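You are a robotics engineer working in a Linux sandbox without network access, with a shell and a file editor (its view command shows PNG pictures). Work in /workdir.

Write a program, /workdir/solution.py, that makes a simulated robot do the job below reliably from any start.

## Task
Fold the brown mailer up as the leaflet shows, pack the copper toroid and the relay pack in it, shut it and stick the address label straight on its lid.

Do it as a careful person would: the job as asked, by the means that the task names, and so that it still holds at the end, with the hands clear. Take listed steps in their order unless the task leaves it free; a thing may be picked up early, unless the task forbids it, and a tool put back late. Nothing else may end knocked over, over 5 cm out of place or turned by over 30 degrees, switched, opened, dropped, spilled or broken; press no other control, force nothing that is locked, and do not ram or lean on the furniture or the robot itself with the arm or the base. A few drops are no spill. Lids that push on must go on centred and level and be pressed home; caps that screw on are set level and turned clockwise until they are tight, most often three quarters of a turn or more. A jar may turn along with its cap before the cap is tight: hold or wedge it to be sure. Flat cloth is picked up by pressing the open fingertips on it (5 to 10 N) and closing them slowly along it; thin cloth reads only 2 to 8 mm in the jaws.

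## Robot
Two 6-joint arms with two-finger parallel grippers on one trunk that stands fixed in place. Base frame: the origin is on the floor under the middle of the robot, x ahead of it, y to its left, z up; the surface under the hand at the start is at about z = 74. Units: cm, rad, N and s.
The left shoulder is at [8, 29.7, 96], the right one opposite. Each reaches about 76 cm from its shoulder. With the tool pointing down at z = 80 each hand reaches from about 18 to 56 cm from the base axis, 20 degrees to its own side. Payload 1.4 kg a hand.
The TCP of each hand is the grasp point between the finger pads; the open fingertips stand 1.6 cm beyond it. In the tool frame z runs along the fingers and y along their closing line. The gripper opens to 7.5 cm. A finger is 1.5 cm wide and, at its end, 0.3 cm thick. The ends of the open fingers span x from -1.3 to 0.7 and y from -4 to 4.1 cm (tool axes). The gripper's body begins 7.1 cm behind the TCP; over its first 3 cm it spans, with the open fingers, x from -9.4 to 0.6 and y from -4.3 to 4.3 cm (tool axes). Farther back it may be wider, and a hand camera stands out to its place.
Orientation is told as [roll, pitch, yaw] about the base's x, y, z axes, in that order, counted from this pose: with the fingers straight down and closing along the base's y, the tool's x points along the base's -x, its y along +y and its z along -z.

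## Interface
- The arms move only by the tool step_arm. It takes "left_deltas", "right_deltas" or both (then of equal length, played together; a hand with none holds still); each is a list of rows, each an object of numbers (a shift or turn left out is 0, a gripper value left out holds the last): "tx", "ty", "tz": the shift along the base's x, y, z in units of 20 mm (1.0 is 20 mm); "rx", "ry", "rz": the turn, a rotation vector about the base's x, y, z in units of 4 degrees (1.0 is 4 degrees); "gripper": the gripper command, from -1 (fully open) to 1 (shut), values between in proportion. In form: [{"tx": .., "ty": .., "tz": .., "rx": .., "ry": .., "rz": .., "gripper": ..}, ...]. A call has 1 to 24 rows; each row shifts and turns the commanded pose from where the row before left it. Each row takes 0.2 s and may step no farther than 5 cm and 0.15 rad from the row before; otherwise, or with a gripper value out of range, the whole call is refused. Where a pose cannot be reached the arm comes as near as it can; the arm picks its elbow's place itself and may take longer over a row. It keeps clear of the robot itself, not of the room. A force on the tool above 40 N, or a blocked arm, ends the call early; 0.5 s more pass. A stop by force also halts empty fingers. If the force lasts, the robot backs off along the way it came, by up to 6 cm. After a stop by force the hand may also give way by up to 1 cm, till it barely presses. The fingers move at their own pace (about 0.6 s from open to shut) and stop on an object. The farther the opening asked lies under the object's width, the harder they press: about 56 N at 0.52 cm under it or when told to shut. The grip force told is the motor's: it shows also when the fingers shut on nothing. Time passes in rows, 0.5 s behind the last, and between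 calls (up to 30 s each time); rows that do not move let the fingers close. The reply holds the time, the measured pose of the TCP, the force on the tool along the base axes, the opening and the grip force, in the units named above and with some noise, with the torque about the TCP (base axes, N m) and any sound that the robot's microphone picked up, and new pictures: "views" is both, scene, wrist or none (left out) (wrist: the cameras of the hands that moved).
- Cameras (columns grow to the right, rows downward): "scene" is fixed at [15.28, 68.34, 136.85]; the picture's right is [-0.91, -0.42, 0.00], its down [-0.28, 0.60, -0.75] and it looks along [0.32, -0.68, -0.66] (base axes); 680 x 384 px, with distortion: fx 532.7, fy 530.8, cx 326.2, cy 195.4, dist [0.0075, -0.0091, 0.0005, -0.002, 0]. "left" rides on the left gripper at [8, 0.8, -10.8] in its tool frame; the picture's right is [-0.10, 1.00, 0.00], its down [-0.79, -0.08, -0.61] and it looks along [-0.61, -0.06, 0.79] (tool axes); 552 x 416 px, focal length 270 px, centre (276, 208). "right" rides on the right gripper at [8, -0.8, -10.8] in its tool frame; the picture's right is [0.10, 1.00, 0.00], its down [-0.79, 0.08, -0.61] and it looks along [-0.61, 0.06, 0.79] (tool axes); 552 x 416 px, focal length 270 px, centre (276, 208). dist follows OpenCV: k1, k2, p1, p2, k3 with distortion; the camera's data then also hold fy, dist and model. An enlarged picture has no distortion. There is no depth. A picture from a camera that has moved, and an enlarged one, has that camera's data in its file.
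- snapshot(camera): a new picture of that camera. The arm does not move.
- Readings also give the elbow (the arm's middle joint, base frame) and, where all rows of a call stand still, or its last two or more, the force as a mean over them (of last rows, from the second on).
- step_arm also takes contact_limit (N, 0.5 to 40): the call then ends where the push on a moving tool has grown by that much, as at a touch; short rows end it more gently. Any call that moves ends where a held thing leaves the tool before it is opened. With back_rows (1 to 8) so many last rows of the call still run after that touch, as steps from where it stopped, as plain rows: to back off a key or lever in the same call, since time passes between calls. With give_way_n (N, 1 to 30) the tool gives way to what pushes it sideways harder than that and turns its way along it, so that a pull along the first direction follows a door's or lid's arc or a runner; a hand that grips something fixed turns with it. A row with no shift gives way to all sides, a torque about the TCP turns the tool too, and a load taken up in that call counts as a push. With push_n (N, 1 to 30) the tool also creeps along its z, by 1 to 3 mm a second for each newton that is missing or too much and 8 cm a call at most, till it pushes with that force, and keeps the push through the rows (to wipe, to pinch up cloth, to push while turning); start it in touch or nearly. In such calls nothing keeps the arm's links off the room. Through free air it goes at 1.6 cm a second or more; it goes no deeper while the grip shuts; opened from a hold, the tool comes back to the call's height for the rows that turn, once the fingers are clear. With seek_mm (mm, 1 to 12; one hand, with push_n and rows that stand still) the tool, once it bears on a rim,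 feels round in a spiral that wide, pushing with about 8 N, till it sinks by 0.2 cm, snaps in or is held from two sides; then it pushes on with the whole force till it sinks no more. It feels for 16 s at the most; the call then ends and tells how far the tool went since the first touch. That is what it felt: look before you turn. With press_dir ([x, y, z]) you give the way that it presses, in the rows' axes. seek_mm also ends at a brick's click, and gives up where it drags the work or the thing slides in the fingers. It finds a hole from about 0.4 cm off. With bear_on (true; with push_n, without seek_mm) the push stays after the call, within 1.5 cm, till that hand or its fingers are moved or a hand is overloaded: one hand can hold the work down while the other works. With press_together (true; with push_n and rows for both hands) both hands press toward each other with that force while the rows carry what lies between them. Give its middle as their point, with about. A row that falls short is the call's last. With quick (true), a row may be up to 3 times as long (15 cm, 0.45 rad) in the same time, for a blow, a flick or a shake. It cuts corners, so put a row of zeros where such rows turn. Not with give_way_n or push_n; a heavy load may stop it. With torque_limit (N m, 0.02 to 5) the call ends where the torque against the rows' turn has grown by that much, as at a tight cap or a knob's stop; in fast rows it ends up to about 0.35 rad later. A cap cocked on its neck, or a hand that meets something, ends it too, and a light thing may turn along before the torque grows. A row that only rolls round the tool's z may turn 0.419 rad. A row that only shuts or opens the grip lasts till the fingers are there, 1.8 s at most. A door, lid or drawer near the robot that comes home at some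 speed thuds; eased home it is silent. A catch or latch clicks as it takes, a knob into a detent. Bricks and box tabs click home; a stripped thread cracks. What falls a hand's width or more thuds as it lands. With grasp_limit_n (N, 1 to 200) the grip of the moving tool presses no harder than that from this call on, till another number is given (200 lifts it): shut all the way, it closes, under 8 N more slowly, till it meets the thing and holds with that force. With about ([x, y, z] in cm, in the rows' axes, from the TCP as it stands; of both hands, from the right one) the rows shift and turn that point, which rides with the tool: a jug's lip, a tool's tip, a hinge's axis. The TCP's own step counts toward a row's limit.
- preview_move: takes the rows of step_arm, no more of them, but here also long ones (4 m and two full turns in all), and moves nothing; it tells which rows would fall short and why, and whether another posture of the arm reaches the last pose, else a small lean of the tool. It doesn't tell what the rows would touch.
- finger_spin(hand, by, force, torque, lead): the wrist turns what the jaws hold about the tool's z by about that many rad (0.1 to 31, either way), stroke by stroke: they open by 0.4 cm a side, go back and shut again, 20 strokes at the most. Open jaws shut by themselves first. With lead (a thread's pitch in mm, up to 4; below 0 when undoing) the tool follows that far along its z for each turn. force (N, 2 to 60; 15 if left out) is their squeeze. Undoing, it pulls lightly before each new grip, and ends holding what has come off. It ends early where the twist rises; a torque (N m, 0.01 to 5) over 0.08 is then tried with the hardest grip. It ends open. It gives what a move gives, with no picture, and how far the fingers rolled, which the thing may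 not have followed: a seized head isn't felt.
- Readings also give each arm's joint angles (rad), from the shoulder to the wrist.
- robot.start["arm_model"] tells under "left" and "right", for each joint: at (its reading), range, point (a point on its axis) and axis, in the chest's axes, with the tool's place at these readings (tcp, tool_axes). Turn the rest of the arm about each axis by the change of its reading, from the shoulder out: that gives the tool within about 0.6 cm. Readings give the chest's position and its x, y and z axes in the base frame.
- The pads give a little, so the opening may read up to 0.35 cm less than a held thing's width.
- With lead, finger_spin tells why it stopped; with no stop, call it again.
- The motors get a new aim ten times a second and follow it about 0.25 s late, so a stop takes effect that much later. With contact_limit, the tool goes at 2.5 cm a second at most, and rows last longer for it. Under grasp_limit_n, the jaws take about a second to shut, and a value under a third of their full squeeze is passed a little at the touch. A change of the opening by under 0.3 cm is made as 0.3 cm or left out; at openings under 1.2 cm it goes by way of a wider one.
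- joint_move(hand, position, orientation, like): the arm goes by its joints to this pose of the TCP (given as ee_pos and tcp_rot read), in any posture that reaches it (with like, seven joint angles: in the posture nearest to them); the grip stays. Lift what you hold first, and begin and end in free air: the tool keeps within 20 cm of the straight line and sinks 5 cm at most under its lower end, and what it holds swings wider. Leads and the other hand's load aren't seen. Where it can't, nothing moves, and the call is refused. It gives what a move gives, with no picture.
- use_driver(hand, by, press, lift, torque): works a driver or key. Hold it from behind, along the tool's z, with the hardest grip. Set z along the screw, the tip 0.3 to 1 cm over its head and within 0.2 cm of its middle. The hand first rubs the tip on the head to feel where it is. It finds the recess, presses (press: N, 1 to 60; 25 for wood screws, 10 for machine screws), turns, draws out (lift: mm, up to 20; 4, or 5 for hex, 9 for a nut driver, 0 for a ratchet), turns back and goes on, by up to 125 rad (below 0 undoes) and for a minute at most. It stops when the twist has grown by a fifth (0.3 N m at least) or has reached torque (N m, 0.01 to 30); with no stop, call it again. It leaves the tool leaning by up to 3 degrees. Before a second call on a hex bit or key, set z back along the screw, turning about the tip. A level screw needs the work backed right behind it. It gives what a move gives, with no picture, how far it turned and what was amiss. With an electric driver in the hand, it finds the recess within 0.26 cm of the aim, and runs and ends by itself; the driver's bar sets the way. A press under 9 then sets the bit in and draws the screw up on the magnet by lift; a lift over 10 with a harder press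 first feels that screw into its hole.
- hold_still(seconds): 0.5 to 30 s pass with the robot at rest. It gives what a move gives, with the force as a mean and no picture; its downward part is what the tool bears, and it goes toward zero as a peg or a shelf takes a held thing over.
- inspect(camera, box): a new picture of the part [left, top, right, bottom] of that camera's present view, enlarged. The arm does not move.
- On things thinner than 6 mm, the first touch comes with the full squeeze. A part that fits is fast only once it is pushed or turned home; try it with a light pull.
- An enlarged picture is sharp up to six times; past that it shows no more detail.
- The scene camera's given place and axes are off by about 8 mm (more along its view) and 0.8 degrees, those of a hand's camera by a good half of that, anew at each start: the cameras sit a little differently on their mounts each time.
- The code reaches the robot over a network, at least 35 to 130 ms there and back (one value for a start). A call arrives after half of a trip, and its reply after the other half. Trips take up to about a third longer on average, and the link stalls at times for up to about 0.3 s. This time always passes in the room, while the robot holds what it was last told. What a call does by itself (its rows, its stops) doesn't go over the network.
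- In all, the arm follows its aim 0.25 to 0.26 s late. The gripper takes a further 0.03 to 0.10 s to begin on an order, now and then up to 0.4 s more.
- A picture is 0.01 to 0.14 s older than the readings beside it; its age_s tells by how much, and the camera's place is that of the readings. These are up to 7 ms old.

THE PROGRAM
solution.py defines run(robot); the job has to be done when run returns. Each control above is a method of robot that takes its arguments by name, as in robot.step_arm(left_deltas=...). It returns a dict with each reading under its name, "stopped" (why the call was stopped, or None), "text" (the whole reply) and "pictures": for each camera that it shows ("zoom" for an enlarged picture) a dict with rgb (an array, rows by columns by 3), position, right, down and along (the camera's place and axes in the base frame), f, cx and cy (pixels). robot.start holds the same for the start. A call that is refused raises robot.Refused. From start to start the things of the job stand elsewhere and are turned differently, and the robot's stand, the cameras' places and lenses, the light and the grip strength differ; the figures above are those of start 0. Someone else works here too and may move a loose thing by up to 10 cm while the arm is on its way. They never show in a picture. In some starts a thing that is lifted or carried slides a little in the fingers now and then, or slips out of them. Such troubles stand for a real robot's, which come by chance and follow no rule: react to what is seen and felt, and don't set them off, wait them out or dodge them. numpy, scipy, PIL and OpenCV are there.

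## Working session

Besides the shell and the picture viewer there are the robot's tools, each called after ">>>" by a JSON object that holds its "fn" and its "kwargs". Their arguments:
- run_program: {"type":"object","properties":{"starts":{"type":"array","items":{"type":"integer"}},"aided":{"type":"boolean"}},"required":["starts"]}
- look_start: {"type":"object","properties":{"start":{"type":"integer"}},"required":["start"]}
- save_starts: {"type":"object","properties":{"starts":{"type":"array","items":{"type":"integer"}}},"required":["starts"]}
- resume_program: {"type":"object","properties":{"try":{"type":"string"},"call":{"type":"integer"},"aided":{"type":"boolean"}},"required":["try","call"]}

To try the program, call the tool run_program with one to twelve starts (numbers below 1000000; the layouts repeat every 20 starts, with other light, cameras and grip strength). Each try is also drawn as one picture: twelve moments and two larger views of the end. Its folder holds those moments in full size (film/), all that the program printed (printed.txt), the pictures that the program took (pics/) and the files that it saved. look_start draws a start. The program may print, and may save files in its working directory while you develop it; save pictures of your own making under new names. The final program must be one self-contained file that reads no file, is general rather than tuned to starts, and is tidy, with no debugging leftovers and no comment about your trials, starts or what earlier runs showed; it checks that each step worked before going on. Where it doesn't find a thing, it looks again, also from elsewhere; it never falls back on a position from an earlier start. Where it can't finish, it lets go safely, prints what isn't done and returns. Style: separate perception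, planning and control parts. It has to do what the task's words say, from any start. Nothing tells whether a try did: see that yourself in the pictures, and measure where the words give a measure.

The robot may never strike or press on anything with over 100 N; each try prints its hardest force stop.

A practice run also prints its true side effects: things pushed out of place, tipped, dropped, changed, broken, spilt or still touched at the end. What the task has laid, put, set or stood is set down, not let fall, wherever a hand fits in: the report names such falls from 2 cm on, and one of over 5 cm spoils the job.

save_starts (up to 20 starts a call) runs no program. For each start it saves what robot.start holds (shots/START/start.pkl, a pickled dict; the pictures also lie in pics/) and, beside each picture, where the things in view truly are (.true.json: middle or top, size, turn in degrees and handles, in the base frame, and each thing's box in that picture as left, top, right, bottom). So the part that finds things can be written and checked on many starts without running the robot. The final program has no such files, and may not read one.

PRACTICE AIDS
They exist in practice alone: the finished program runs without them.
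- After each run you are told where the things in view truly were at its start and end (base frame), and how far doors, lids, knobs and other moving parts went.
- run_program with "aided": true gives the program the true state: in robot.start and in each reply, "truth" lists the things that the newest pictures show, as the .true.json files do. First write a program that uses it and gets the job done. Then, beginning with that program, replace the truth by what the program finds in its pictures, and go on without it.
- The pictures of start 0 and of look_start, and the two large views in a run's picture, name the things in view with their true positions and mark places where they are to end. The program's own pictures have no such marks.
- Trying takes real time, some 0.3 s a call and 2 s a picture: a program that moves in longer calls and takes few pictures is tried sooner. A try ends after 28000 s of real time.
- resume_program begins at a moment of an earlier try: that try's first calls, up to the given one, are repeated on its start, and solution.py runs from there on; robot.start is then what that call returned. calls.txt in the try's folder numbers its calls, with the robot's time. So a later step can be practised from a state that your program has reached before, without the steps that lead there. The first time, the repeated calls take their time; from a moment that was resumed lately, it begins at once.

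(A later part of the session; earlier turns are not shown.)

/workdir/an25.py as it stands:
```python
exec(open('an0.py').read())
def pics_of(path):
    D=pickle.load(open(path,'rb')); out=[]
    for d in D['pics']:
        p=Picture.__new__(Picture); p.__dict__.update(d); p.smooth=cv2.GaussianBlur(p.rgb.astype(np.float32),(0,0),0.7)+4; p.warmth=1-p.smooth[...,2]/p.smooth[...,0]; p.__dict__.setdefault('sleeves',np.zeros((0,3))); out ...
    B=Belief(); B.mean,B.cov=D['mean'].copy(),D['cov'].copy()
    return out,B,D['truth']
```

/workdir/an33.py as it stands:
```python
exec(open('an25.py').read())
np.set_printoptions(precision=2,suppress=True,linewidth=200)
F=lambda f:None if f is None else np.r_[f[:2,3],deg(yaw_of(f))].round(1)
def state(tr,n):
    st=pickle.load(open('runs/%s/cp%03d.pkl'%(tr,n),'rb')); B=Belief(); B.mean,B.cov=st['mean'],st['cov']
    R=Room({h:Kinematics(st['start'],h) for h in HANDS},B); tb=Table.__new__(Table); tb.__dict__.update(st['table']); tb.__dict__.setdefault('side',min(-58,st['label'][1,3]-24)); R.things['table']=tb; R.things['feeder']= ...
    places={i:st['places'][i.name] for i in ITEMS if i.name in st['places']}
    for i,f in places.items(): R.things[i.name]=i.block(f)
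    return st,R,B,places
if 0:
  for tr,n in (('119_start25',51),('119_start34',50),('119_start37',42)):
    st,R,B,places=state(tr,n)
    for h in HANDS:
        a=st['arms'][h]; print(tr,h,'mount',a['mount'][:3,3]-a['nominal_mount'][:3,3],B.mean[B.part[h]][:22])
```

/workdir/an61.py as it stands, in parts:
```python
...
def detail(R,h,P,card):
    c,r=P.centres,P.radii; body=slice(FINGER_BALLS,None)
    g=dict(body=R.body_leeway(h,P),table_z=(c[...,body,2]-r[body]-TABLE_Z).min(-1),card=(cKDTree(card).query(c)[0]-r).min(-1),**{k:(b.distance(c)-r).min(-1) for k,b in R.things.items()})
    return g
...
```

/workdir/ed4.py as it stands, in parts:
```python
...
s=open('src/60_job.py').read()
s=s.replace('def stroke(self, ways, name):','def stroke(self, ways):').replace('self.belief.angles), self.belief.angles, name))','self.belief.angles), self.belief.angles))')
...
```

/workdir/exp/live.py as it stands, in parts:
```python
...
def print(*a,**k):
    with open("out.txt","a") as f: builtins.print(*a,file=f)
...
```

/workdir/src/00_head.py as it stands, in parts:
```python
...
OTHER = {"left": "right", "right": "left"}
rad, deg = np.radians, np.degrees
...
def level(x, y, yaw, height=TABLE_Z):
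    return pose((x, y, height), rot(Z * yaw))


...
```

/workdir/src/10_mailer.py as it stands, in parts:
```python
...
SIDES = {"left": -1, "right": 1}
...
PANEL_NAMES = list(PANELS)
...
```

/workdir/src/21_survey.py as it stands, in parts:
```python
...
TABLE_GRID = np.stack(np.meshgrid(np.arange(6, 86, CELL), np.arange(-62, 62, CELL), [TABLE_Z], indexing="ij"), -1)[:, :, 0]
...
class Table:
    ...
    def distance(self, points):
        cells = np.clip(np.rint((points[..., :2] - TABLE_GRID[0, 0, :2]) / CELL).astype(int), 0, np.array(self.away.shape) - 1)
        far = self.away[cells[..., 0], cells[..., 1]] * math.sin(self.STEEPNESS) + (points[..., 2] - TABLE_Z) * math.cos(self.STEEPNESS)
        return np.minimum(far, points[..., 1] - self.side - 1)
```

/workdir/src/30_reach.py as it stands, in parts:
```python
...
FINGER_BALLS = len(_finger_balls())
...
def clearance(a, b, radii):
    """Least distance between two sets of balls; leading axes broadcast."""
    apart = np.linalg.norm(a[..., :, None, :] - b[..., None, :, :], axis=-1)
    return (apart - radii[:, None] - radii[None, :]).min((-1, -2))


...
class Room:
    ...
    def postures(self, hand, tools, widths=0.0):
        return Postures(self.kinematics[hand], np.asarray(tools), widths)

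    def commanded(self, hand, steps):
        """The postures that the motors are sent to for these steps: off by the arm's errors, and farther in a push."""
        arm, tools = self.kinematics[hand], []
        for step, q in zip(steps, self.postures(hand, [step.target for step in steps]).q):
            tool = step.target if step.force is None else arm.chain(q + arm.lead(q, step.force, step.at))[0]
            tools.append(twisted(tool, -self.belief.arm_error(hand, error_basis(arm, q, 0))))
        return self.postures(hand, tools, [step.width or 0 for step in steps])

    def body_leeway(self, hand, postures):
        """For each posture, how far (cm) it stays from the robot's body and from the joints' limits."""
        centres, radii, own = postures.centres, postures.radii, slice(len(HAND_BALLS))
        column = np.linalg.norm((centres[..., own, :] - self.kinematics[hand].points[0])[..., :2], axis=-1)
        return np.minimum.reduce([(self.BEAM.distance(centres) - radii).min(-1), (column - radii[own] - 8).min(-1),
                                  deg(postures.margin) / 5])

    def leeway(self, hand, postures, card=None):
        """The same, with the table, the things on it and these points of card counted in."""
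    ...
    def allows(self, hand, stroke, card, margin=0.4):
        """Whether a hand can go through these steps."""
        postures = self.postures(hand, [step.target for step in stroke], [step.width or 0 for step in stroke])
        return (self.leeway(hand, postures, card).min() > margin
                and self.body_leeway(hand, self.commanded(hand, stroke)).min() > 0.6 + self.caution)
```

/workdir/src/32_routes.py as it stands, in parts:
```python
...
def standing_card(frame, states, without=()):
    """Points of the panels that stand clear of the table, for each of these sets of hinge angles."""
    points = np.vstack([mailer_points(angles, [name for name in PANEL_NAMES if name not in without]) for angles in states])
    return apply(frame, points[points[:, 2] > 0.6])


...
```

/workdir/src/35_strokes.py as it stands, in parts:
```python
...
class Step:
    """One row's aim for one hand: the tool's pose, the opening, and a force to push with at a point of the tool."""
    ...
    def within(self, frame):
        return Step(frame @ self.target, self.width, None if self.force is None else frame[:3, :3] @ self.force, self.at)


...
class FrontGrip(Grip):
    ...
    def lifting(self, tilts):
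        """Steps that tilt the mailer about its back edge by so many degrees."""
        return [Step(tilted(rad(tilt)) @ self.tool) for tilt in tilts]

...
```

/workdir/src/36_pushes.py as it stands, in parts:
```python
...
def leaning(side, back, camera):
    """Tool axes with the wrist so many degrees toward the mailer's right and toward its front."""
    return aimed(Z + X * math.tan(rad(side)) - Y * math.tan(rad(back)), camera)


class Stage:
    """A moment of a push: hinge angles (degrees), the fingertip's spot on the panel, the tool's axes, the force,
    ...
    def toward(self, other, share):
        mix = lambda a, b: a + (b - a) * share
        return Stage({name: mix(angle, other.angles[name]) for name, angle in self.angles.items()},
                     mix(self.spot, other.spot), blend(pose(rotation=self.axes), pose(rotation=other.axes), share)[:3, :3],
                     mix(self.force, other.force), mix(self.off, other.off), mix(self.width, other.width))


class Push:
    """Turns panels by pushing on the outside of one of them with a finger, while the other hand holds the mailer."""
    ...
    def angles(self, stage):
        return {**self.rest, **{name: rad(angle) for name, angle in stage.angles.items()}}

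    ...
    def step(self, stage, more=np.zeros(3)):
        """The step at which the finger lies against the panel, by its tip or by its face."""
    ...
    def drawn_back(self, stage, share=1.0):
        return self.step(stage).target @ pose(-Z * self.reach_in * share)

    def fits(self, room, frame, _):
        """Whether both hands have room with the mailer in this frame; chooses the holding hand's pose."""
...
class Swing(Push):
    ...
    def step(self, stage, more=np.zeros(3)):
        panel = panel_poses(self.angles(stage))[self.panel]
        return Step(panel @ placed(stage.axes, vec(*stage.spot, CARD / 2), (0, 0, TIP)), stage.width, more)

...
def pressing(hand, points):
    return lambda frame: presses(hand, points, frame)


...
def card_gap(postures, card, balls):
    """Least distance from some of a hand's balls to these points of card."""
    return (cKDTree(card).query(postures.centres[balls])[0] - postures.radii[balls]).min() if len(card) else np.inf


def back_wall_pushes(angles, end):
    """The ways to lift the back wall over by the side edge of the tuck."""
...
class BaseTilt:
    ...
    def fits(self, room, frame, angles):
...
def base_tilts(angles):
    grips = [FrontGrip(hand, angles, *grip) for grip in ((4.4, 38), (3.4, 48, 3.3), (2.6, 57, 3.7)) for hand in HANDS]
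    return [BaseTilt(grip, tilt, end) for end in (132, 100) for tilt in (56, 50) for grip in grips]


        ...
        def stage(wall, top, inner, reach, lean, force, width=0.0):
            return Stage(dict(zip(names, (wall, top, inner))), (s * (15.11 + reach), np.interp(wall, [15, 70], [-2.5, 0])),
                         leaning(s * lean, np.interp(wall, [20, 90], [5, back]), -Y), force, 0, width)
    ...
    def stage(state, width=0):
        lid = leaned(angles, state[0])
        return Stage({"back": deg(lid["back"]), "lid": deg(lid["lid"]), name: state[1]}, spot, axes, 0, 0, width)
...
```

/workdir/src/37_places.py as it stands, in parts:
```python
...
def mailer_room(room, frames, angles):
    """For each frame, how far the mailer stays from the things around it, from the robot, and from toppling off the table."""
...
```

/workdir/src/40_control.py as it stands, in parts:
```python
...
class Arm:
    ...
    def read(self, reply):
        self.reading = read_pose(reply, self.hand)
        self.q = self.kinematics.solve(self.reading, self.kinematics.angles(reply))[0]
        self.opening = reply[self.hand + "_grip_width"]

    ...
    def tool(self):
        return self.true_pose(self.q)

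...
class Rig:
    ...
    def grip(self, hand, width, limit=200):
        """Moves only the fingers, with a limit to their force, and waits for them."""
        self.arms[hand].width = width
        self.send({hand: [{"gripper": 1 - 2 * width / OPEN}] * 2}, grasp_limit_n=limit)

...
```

View /workdir/runs/135_start120/s157_obs_scene.jpg

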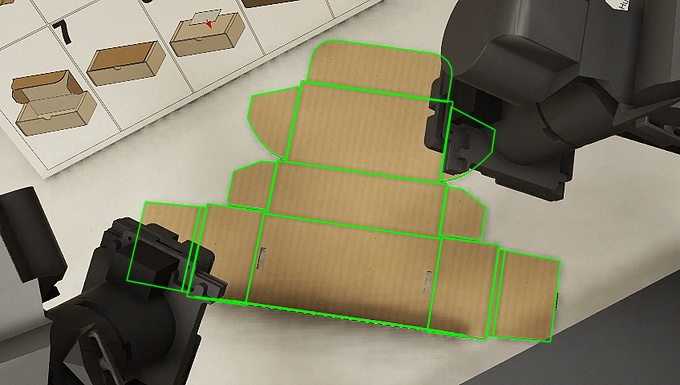

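```bash
cd /workdir; cat v1.txt; cat v2.txt | cut -c1-60 | head -32; grep -n "^class Table" -A48 src/21_survey.py
```

```text
135_start135 L15 [32.  3. -112.] C[38  0 -92] shut S[38  0 -76] peelr (37s) DONE 39s
[ 37.5   9.  -92. ] [('relay pack', array([ 38. ,  43.2, 180
yaw -80.0 [-12  -9  -6  -3   0   3   6   9  12  15  18  21  
  25  .  .  .  .  x  x  x  x  x  x  .  .  .  .  .
  26  .  .  .  .  x  x  x  x  x  x  .  .  .  .  .
176:class Table:
177-    """The table's near edge, and as obstacles the wall along its right side and whatever stands on its far half: all
178-    that was not seen to be bare."""
179-
180-    FAR_HALF, STEEPNESS = 48, rad(68)
181-
182-    def __init__(self, pictures, blank):
183-        self.bare = np.zeros(TABLE_GRID.shape[:2], bool)
184-        away = cKDTree(apply(blank, BLANK)).query(TABLE_GRID, distance_upper_bound=5)[0]
185-        for picture in pictures:
186-            colours = picture.colours
187-            shade = cv2.GaussianBlur(np.log(colours.light), (0, 0), 0.8)
188-            busy = cv2.morphologyEx(shade, cv2.MORPH_GRADIENT, disc(2)) > 0.075
189-            plain = cv2.morphologyEx(np.uint8(from_above(picture, colours.pale & ~busy) > 0.99), cv2.MORPH_OPEN, disc(3))
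190-            labels = cv2.connectedComponents(plain, connectivity=4)[1]
191-            self.bare |= np.isin(labels, np.setdiff1d(labels[away < 3], 0))
192-        nearest = np.where(self.bare & (away > 1), TABLE_GRID[..., 0], np.inf).min(0)[np.abs(TABLE_GRID[0, :, 1]) < 40]
193-        self.edge = np.percentile(nearest[np.isfinite(nearest)], 40)
194-        strip = np.stack(np.meshgrid(np.arange(28, 45, 2), np.arange(-84, -55, CELL), [TABLE_Z], indexing="ij"), -1)[:, :, 0]
195-        pale = np.max([sample(np.float32(p.colours.pale), p.project(strip)) for p in pictures if p.source == "right"], 0) > 0.9
196-        self.side = np.median(np.where(pale, strip[..., 1], -56).min(1))
197-        self.clear((away < 2) | (TABLE_GRID[..., 0] < self.FAR_HALF) | (np.abs(TABLE_GRID[..., 1]) > 50))
198-
199-    def clear(self, cells):
200-        """Counts these cells as bare."""
201-        self.bare |= cells
202-        labels = cv2.connectedComponents(np.uint8(self.bare), connectivity=4)[1]
203-        taken = cv2.morphologyEx(np.uint8(labels != labels[0, 0]), cv2.MORPH_OPEN, disc(3))
204-        outside, inside = (cv2.distanceTransform(mask, cv2.DIST_L2, 5) for mask in (1 - taken, taken))
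205-        self.away = np.minimum(outside - inside, 200) * CELL
206-
207-    def shows_bare(self, points):
208-        """Whether the bare table would be seen at these points of its plane."""
209-        return (points[..., 0] > self.edge + 1.5) & (np.abs(points[..., 1]) < 48) & (self.distance(points) > 1)
210-
211-    def distance(self, points):
212-        cells = np.clip(np.rint((points[..., :2] - TABLE_GRID[0, 0, :2]) / CELL).astype(int), 0, np.array(self.away.shape) - 1)
213-        far = self.away[cells[..., 0], cells[..., 1]] * math.sin(self.STEEPNESS) + (points[..., 2] - TABLE_Z) * math.cos(self.STEEPNESS)
214-        return np.minimum(far, points[..., 1] - self.side - 1)
```

```bash
cd /workdir; cat > an79.py <<'E'
exec(open('an33.py').read())
st,R,B,places=state('135_start120',157); A=B.angles; T=R.things['table']
ys=np.arange(-30,48,4.); print([float(TABLE_GRID[np.argmax(T.distance(np.c_[TABLE_GRID[:,0,0],np.full(len(TABLE_GRID),y),np.full(len(TABLE_GRID),74)])<0),0,0]) for y in ys]); print(ys)
for fr in (level(28,3,rad(-99)),level(27,3,rad(-92)),level(30,6,rad(-115)),level(27,6,rad(-82))):
  print(F(fr),mailer_room(R,[fr],A))
  for p in base_tilts(A)[:12]:
    holder,tilts=OTHER[p.hand],np.linspace(0,p.tilt,4)
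    stroke=[Step(p.grip.approach,p.grip.width)]+p.grip.lifting(tilts); S=[s.within(fr) for s in stroke]
    a=R.leeway(p.hand,R.postures(p.hand,[s.target for s in S],[s.width or 0 for s in S])); b=R.body_leeway(p.hand,R.commanded(p.hand,S))
    ok=p.fits(R,fr,A)
    print('  ',p.hand,p.tilt,int(deg(np.arccos(-p.grip.tool[2,2]))),a,b,'hold',p.hold is not None,'push',p.push is not None)
E
python3 an79.py; cat v1.txt; ps aux | grep "vj.py\|an78" | head
```

```text
[80.5, 80.0, 80.0, 74.5, 67.0, 60.0, 55.5, 55.0, 56.0, 56.5, 53.0, 54.0, 54.0, 54.5, 54.5, 53.0, 55.0, 81.0, 71.5, 68.5]
[-30. -26. -22. -18. -14. -10.  -6.  -2.   2.   6.  10.  14.  18.  22.  26.  30.  34.  38.  42.  46.]
[ 28.   3. -99.] [1.02]
   left 56 38 [ 1.91  3.48  8.14  4.67 -2.1 ] [ 2.05  3.71  8.23  4.72 -2.15] hold False push False
   right 56 38 [-0.96 -0.28  4.54  7.55  5.25] [-0.75 -0.14  4.71  7.47  5.18] hold False push False
   left 56 48 [ 2.14  3.57  6.75  5.92 -0.88] [ 2.27  3.78  7.3   6.   -0.92] hold False push False
   right 56 48 [-1.36 -0.32  4.08  6.59  4.12] [-0.87 -0.18  4.32  6.54  4.04] hold False push False
   left 56 57 [2.32 2.02 4.76 5.03 0.51] [2.46 3.83 5.68 4.77 0.5 ] hold False push False
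   right 56 57 [-1.73 -0.34  3.58  6.    3.44] [-1.38 -0.22  3.82  5.99  3.4 ] hold False push False
   left 50 38 [1.91 3.48 7.6  6.05 0.17] [2.05 3.71 7.66 6.12 0.16] hold False push False
   right 50 38 [-0.96 -0.28  3.93  7.87  5.92] [-0.75 -0.14  4.11  8.08  5.81] hold False push False
   left 50 48 [2.14 3.57 6.5  6.74 1.37] [2.27 3.78 7.44 6.48 1.37] hold True push False
   right 50 48 [-1.36 -0.32  3.5   6.77  4.83] [-0.87 -0.18  3.74  7.17  4.76] hold False push False
   left 50 57 [2.32 2.02 4.49 5.19 2.77] [2.46 3.83 5.8  4.93 2.81] hold True push False
   right 50 57 [-1.73 -0.34  3.04  5.76  4.21] [-1.38 -0.22  3.28  6.59  4.18] hold False push False
[ 27.   3. -92.] [2.18]
   left 56 38 [-0.39  1.42  5.94  6.95  0.34] [-0.3   1.45  6.14  7.03  0.31] hold False push False
   right 56 38 [-0.94 -0.18  4.67  7.48  2.77] [-0.51 -0.03  4.79  7.38  3.44] hold False push False
   left 56 48 [-0.29  1.44  5.62  6.23  1.96] [-0.37  1.47  5.85  5.98  1.96] hold False push False
   right 56 48 [-1.21 -0.18  4.25  6.25  4.3 ] [-0.78 -0.04  4.43  6.18  4.19] hold False push False
   left 56 57 [-0.33  1.47  4.76  4.81  3.86] [-0.24  1.49  5.38  4.57  3.6 ] hold False push False
   right 56 57 [-1.11 -0.18  3.78  5.34  3.24] [-0.88 -0.05  3.98  5.31  3.17] hold False push False
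   left 50 38 [-0.39  1.42  5.38  8.1   2.52] [-0.3   1.45  5.55  7.85  2.53] hold False push False
   right 50 38 [-0.94 -0.18  4.05  7.98  5.19] [-0.51 -0.03  4.19  7.88  5.88] hold False push False
   left 50 48 [-0.29  1.44  5.09  6.51  4.23] [-0.37  1.47  5.29  6.26  4.27] hold False push False
   right 50 48 [-1.21 -0.18  3.66  6.77  4.84] [-0.78 -0.04  3.86  6.7   4.74] hold False push False
   left 50 57 [-0.33  1.47  4.49  5.09  4.1 ] [-0.24  1.49  4.96  4.85  3.85] hold False push False
   right 50 57 [-1.11 -0.18  3.24  5.87  3.85] [-0.88 -0.05  3.43  5.84  3.79] hold False push False
[  30.    6. -115.] [0.91]
   left 56 38 [ 3.37  5.3   5.37  0.1  -8.97] [ 4.69  6.64  6.26  0.12 -9.02] hold False push False
   right 56 38 [-2.22 -0.77  1.99  5.34  5.17] [-2.12 -0.14  2.73  6.05  5.12] hold False push False
   left 56 48 [ 0.85  4.09  4.46  0.09 -7.32] [ 2.19  5.45  5.76  0.09 -7.36] hold False push False
   right 56 48 [-3.73 -0.59  1.53  4.31  5.19] [-3.17 -0.22  2.31  5.07  5.18] hold False push False
   left 56 57 [-2.    2.02  3.4   0.01 -6.4 ] [-0.68  4.03  4.71  0.01 -6.48] hold False push False
   right 56 57 [-3.6  -0.36  1.22  3.45  5.78] [-3.05 -0.32  2.    4.23  5.81] hold False push False
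   left 50 38 [ 3.37  5.3   5.37  1.43 -4.69] [ 4.69  6.64  6.64  1.46 -4.7 ] hold False push False
   right 50 38 [-2.22 -0.77  1.66  4.59  6.26] [-2.12 -0.14  2.39  5.32  6.22] hold False push False
   left 50 48 [ 0.85  4.09  4.42  1.36 -4.35] [ 2.19  5.45  5.72  1.38 -4.38] hold False push False
   right 50 48 [-3.73 -0.59  1.27  3.68  6.29] [-3.17 -0.22  2.04  4.45  6.28] hold False push False
   left 50 57 [-2.    2.02  3.32  1.19 -4.03] [-0.68  4.03  4.64  1.2  -4.08] hold False push False
   right 50 57 [-3.6  -0.36  1.02  2.92  5.25] [-3.05 -0.32  1.79  3.71  5.94] hold False push False
[ 27.   6. -82.] [2.3]
   left 56 38 [-1.8  -0.17  4.31  7.63  2.49] [-1.98 -0.16  3.31  7.12  2.49] hold False push False
   right 56 38 [ 0.81  1.64  6.29  6.   -1.19] [ 1.1   1.76  6.35  7.45 -0.52] hold False push False
   left 56 48 [-1.9  -0.2   3.76  6.13  4.33] [-1.75 -0.19  2.74  5.9   4.37] hold False push False
   right 56 48 [1.01 1.69 5.98 6.12 1.88] [1.3  1.81 6.08 6.02 2.61] hold True push False
   left 56 57 [-2.19 -0.21  3.21  4.84  3.59] [-2.01 -0.21  2.25  4.62  3.34] hold False push False
   right 56 57 [1.13 1.74 4.76 4.94 3.34] [1.36 1.83 5.72 4.87 3.23] hold True push False
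   left 50 38 [-1.8  -0.17  3.74  7.21  4.58] [-1.98 -0.16  2.94  6.25  4.61] hold False push False
   right 50 38 [0.81 1.64 5.69 6.36 1.67] [1.1  1.76 5.77 7.85 2.34] hold True push False
   left 50 48 [-1.9  -0.2   3.36  6.1   5.26] [-1.75 -0.19  2.44  5.2   5.02] hold False push False
   right 50 48 [1.01 1.69 5.42 6.53 4.62] [1.3  1.81 5.53 6.43 4.92] hold True push False
   left 50 57 [-2.19 -0.21  3.    5.08  3.91] [-2.01 -0.21  2.01  4.25  3.67] hold False push False
   right 50 57 [1.13 1.74 4.49 5.35 3.8 ] [1.36 1.83 5.2  5.29 3.7 ] hold True push False
135_start135 L15 [32.  3. -112.] C[38  0 -92] shut S[38  0 -76] peelr (37s) DONE 39s
135_start135 L15 [34.  1. -85.] W[38  0 -92] shut S[38  0 -76] peelr (43s) DONE 46s
agent    22524  0.0  0.0   7696  3276 ?        S    04:01   0:00 timeout 550 python3 vj.py 135_start135:475 135_start135:537 135_start123:563 135_start124:836 135_start154:607 135_start131:605
agent    22613  0.0  0.0   4320  2664 ?        S    04:03   0:00 grep vj.py\|an78
```

```bash
cd /workdir; cat > an79.py <<'E'
exec(open('an61.py').read().split("if __name__")[0])
st,R,B,places=state('135_start120',157); A={**B.angles,'back':rad(15)}; T=R.things['table']
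for fr,h in ((level(28,3,rad(-99)),'left'),(level(27,6,rad(-82)),'right'),(level(28.5,3,rad(-88)),'right')):
  print(F(fr),mailer_room(R,[fr],B.angles))
  for end in (100,):
   for p in back_wall_pushes(A,end):
    if p.hand!=h: continue
    stages = p.stages[:1] + [a.toward(b, share) for a, b in zip(p.stages, p.stages[1:]) for share in (0.5, 1)]
    stroke = [p.step(stage) for stage in stages]+[Step(p.drawn_back(stage), stage.width) for stage in (p.stages[0], p.returns[-1])]
    S=[s.within(fr) for s in stroke]; P=R.postures(h,[s.target for s in S]); d=detail(R,h,P,np.zeros((1,3)))
    print('  ',end,'body',d['body'],'table',d['table'],'ok',p.fits(R,fr,A))
E
python3 an79.py
```

```text
[ 28.   3. -99.] [1.02]
   100 body [7.11 7.15 7.56 7.94 8.19 8.14 8.11 7.76 6.69] table [-3.3  -1.72  0.38  4.11  9.32 14.6  18.46 -1.15  5.1 ] ok False
   100 body [9.76 9.58 9.42 8.76 8.31 8.2  8.11 9.29 8.2 ] table [-1.17 -0.    1.56  5.39  9.7  15.17 18.46  1.65  7.44] ok False
   100 body [10.89 10.56 10.26  9.16  8.42  8.24  8.11 10.34  8.32] table [ 0.49  1.03  2.55  6.26 10.31 15.23 18.46  3.78  8.11] ok False
[ 27.   6. -82.] [2.3]
   100 body [6.68 6.78 7.25 7.76 8.96 8.98 9.02 7.97 7.22] table [-0.33  0.87  2.97  7.49 12.3  18.07 22.59  1.69  9.25] ok False
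   100 body [ 9.91  9.84 10.03  9.62  9.26  9.14  9.02 10.93  8.82] table [ 1.64  2.81  4.9   8.48 12.94 18.12 22.59  4.7   9.9 ] ok False
   100 body [10.93 11.54 11.61 10.63  9.48  9.25  9.02 10.68  9.38] table [ 3.03  4.18  5.8   9.04 13.18 18.62 22.59  6.79 10.47] ok False
[ 28.5   3.  -88. ] [0.91]
   100 body [8.4  8.49 8.91 9.26 8.98 9.02 9.08 9.39 8.7 ] table [ 1.21  3.34  5.07  8.42 12.85 18.44 22.86  5.79 11.9 ] ok False
   100 body [11.36 11.14 10.94 10.02  9.29  9.18  9.08 10.93  9.08] table [ 3.65  4.85  6.44  9.37 13.4  18.96 22.86  6.76 12.64] ok False
   100 body [10.09 11.73 12.11 10.65  9.51  9.29  9.08  9.91  9.38] table [ 3.53  4.71  6.72 10.3  14.01 18.99 22.86  7.   13.32] ok False
```

```bash
cd /workdir; cat > an79.py <<'E'
exec(open('an61.py').read().split("if __name__")[0])
st,R,B,places=state('135_start120',157); A={**B.angles,'back':rad(15)}; T=R.things['table']
for fr,h in ((level(28,3,rad(-99)),'left'),(level(27,6,rad(-82)),'right'),(level(28.5,3,rad(-88)),'right')):
  print(F(fr),mailer_room(R,[fr],B.angles))
  for end in (100,):
   for p in list(p for p in back_wall_pushes(A,end) if p.hand==h)[2:]:
    stages = p.stages[:1] + [a.toward(b, share) for a, b in zip(p.stages, p.stages[1:]) for share in (0.5, 1)]
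    stroke = [p.step(stage) for stage in stages]+[Step(p.drawn_back(stage), stage.width) for stage in (p.stages[0], p.returns[-1])]
    S=[s.within(fr) for s in stroke]; print('  allows',R.allows(h,S,None)); states=[p.angles(s) for s in stages]
    others = [name for name in PANEL_NAMES if name not in p.touched]
    print('  card',[np.round([card_gap(P:=R.postures(h,s.target,0),standing_card(fr,[a],p.touched),slice(None)),card_gap(P,standing_card(fr,[a],others),slice(FINGER_BALLS,None))],1).tolist() for a,s in zip(states,S)])
    holds=p.holds(fr); o=OTHER[h]; tools=np.array([x.tool for x in holds])
    P=R.postures(o,fr@np.stack([tools,[x.approach for x in holds]],1),0)
    l0=R.leeway(o,P).min(1); l1=R.leeway(o,P,standing_card(fr,[states[0],states[-1]],())).min(1); l2=R.leeway(o,R.postures(o,fr@tools),standing_card(fr,states,()))
    worker=R.commanded(h,S); cl=np.array([clearance(P.centres[i,:,None],worker.centres,worker.radii).min() for i in range(len(holds))])
    pb=np.array([R.body_leeway(o,R.commanded(o,[Step(x.tool,force=x.force).within(fr)])).min() for x in holds])
    print('  holds',len(holds),(l0>.6).sum(),(l1>.6).sum(),((l1>.6)&(l2>.6)).sum(),((l1>.6)&(l2>.6)&(cl>1.5)).sum(),((l1>.6)&(l2>.6)&(cl>1.5)&(pb>.4)).sum())
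    i=np.argsort(-np.min([l1,l2,cl-1,pb],0))[:3]; print('   best',i,l1[i],l2[i],cl[i],pb[i])
E
python3 an79.py
```

```text
[ 28.   3. -99.] [1.02]
  allows True
  card [[0.1, 3.7], [0.8, 4.2], [1.6, 4.8], [2.4, 5.5], [2.0, 6.2], [1.8, 6.5], [1.9, 6.9]]
  holds 117 21 5 4 4 0
   best [102  64  92] [ 1.07 -0.1  -0.39] [ 0.24 -0.1  -0.39] [18.22 18.78 15.51] [3.59 0.12 2.77]
[ 27.   6. -82.] [2.3]
  allows False
  card [[0.1, 3.7], [0.8, 4.2], [1.6, 4.8], [2.4, 5.5], [2.0, 6.2], [1.9, 6.5], [2.0, 6.9]]
  holds 117 19 4 3 3 0
   best [107 102  91] [ 0.48  1.05 -0.04] [ 0.48  0.33 -0.04] [20.01 17.6  18.76] [0.4  4.18 0.46]
[ 28.5   3.  -88. ] [0.91]
  allows False
  card [[0.1, 3.7], [0.8, 4.2], [1.6, 4.8], [2.4, 5.5], [2.0, 6.2], [1.9, 6.5], [2.0, 6.9]]
  holds 117 35 10 10 10 9
   best [103  91  95] [1.9  1.71 2.32] [1.9  1.71 2.32] [21.47 19.75 18.12] [4.44 3.13 1.61]
```

```bash
cd /workdir; cat > an79.py <<'E'
exec(open('an61.py').read().split("if __name__")[0])
st,R,B,places=state('135_start120',157); A={**B.angles,'back':rad(15)}; T=R.things['table']
def mk(hand,lean,back,spot,end,turn):
    s=SIDES[hand]; start=15
    stage = lambda wall, force, off=0.0: Stage({"back": wall, "lid": 9 * force, "tuck": 2 * force}, (spot[0] * s, spot[1]),
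                leaning(s * lean, np.interp(wall, [20, 80], [back, 0]), -Y*math.cos(rad(turn))+s*X*math.sin(rad(turn))), force, off)
    stages = [stage(start, 0, 1.5)]+[stage(wall, 0.9) for wall in np.linspace(start + 12, end, math.ceil((end - start) / 30))]
    anchors = [(-u * s, -2.5) for u in (12, 13.5, 16.5)]+[(-13.5*s,1),(-16.5*s,2)]
    return Push(hand, "tuck", A, stages, [stage(0.56 * end, 0, 0.8)], pressing(OTHER[hand], anchors))
for fr,h in ((level(28,3,rad(-99)),'left'),(level(27,6,rad(-82)),'right'),(level(28.5,3,rad(-88)),'right'),(level(28.5,3,rad(-92)),'left')):
  print(F(fr),h)
  for end in (132,100):
   for spot in ((5.6,21),(4.6,21.8)):
    print('  ',end,spot,[(lean,back,turn) for lean in (40,48,54) for back in (20,28,35,42) for turn in (0,25) if mk(h,lean,back,spot,end,turn).fits(R,fr,A)])
E
python3 an79.py; cat v1.txt
```

```text
[ 28.   3. -99.] left
   132 (5.6, 21) []
   132 (4.6, 21.8) []
   100 (5.6, 21) []
   100 (4.6, 21.8) []
[ 27.   6. -82.] right
   132 (5.6, 21) [(40, 28, 0), (40, 28, 25), (40, 35, 0), (48, 28, 25), (48, 35, 0), (54, 28, 25)]
   132 (4.6, 21.8) []
   100 (5.6, 21) [(40, 28, 0), (40, 28, 25), (40, 35, 0), (48, 28, 25), (48, 35, 0), (54, 28, 25)]
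   100 (4.6, 21.8) []
[ 28.5   3.  -88. ] right
   132 (5.6, 21) []
   132 (4.6, 21.8) []
   100 (5.6, 21) []
   100 (4.6, 21.8) []
[ 28.5   3.  -92. ] left
   132 (5.6, 21) [(48, 35, 25), (48, 42, 0), (54, 42, 0)]
   132 (4.6, 21.8) []
   100 (5.6, 21) [(48, 35, 25), (48, 42, 0), (54, 42, 0)]
   100 (4.6, 21.8) []
135_start135 L15 [32.  3. -112.] C[38  0 -92] shut S[38  0 -76] peelr (37s) DONE 39s
135_start135 L15 [34.  1. -85.] W[38  0 -92] shut S[38  0 -76] peelr (43s) DONE 46s
135_start123 L3 [33.  2. -92.] W[38  0 -92] shut peelr DONE 3s
135_start124 L4 [34.  2. -106.] C[38  6 -92] shut peelr DONE 5s
135_start154 L14 [30. -1. -87.] C[38 -3 -92] shut peelr DONE 2s
```

```bash
cd /workdir && ls && wc -l src/*
```

```text
an0.py
an1.py
an10.py
an11.py
an12.py
an13.py
an14.py
an15.py
an16.py
an17.py
an18.py
an19.py
an2.py
an20.py
an21.py
an22.py
an23.py
an24.py
an25.py
an26.py
an27.py
an28.py
an29.py
an3.py
an30.py
an31.py
an32.py
an33.py
an34.py
an35.py
an36.py
an37.py
an38.py
an4.py
an40.py
an41.py
an42.py
an43.py
an5.py
an50.py
an51.py
an52.py
an6.py
an60.py
an61.py
an62.py
an63.py
an64.py
an65.py
an7.py
an70.py
an71.py
an72.py
an73.py
an74.py
an75.py
an76.py
an77.py
an78.py
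an79.py
an8.py
an9.py
build.py
calfit.py
calmodel.py
coll.pkl
collx.npy
e1.py
ed.py
ed1.py
ed10.py
ed11.py
ed12.py
ed13.py
ed2.py
ed3.py
ed4.py
exp
geo0.py
kp.py
last.sh
lay.py
mont.py
o.sh
old
pics
reach.py
rect.py
runs
shots
solution.py
src
start0
su.py
sub.py
v
v1.txt
v2.txt
vj.py
vj1.txt
   182 src/00_head.py
    92 src/10_mailer.py
   208 src/20_belief.py
   214 src/21_survey.py
   219 src/22_tracking.py
   144 src/30_reach.py
   118 src/32_routes.py
   210 src/35_strokes.py
   363 src/36_pushes.py
   196 src/37_places.py
   212 src/38_things.py
   233 src/40_control.py
   203 src/45_watching.py
   357 src/50_folding.py
   172 src/55_things.py
   250 src/60_job.py
  3373 total
```

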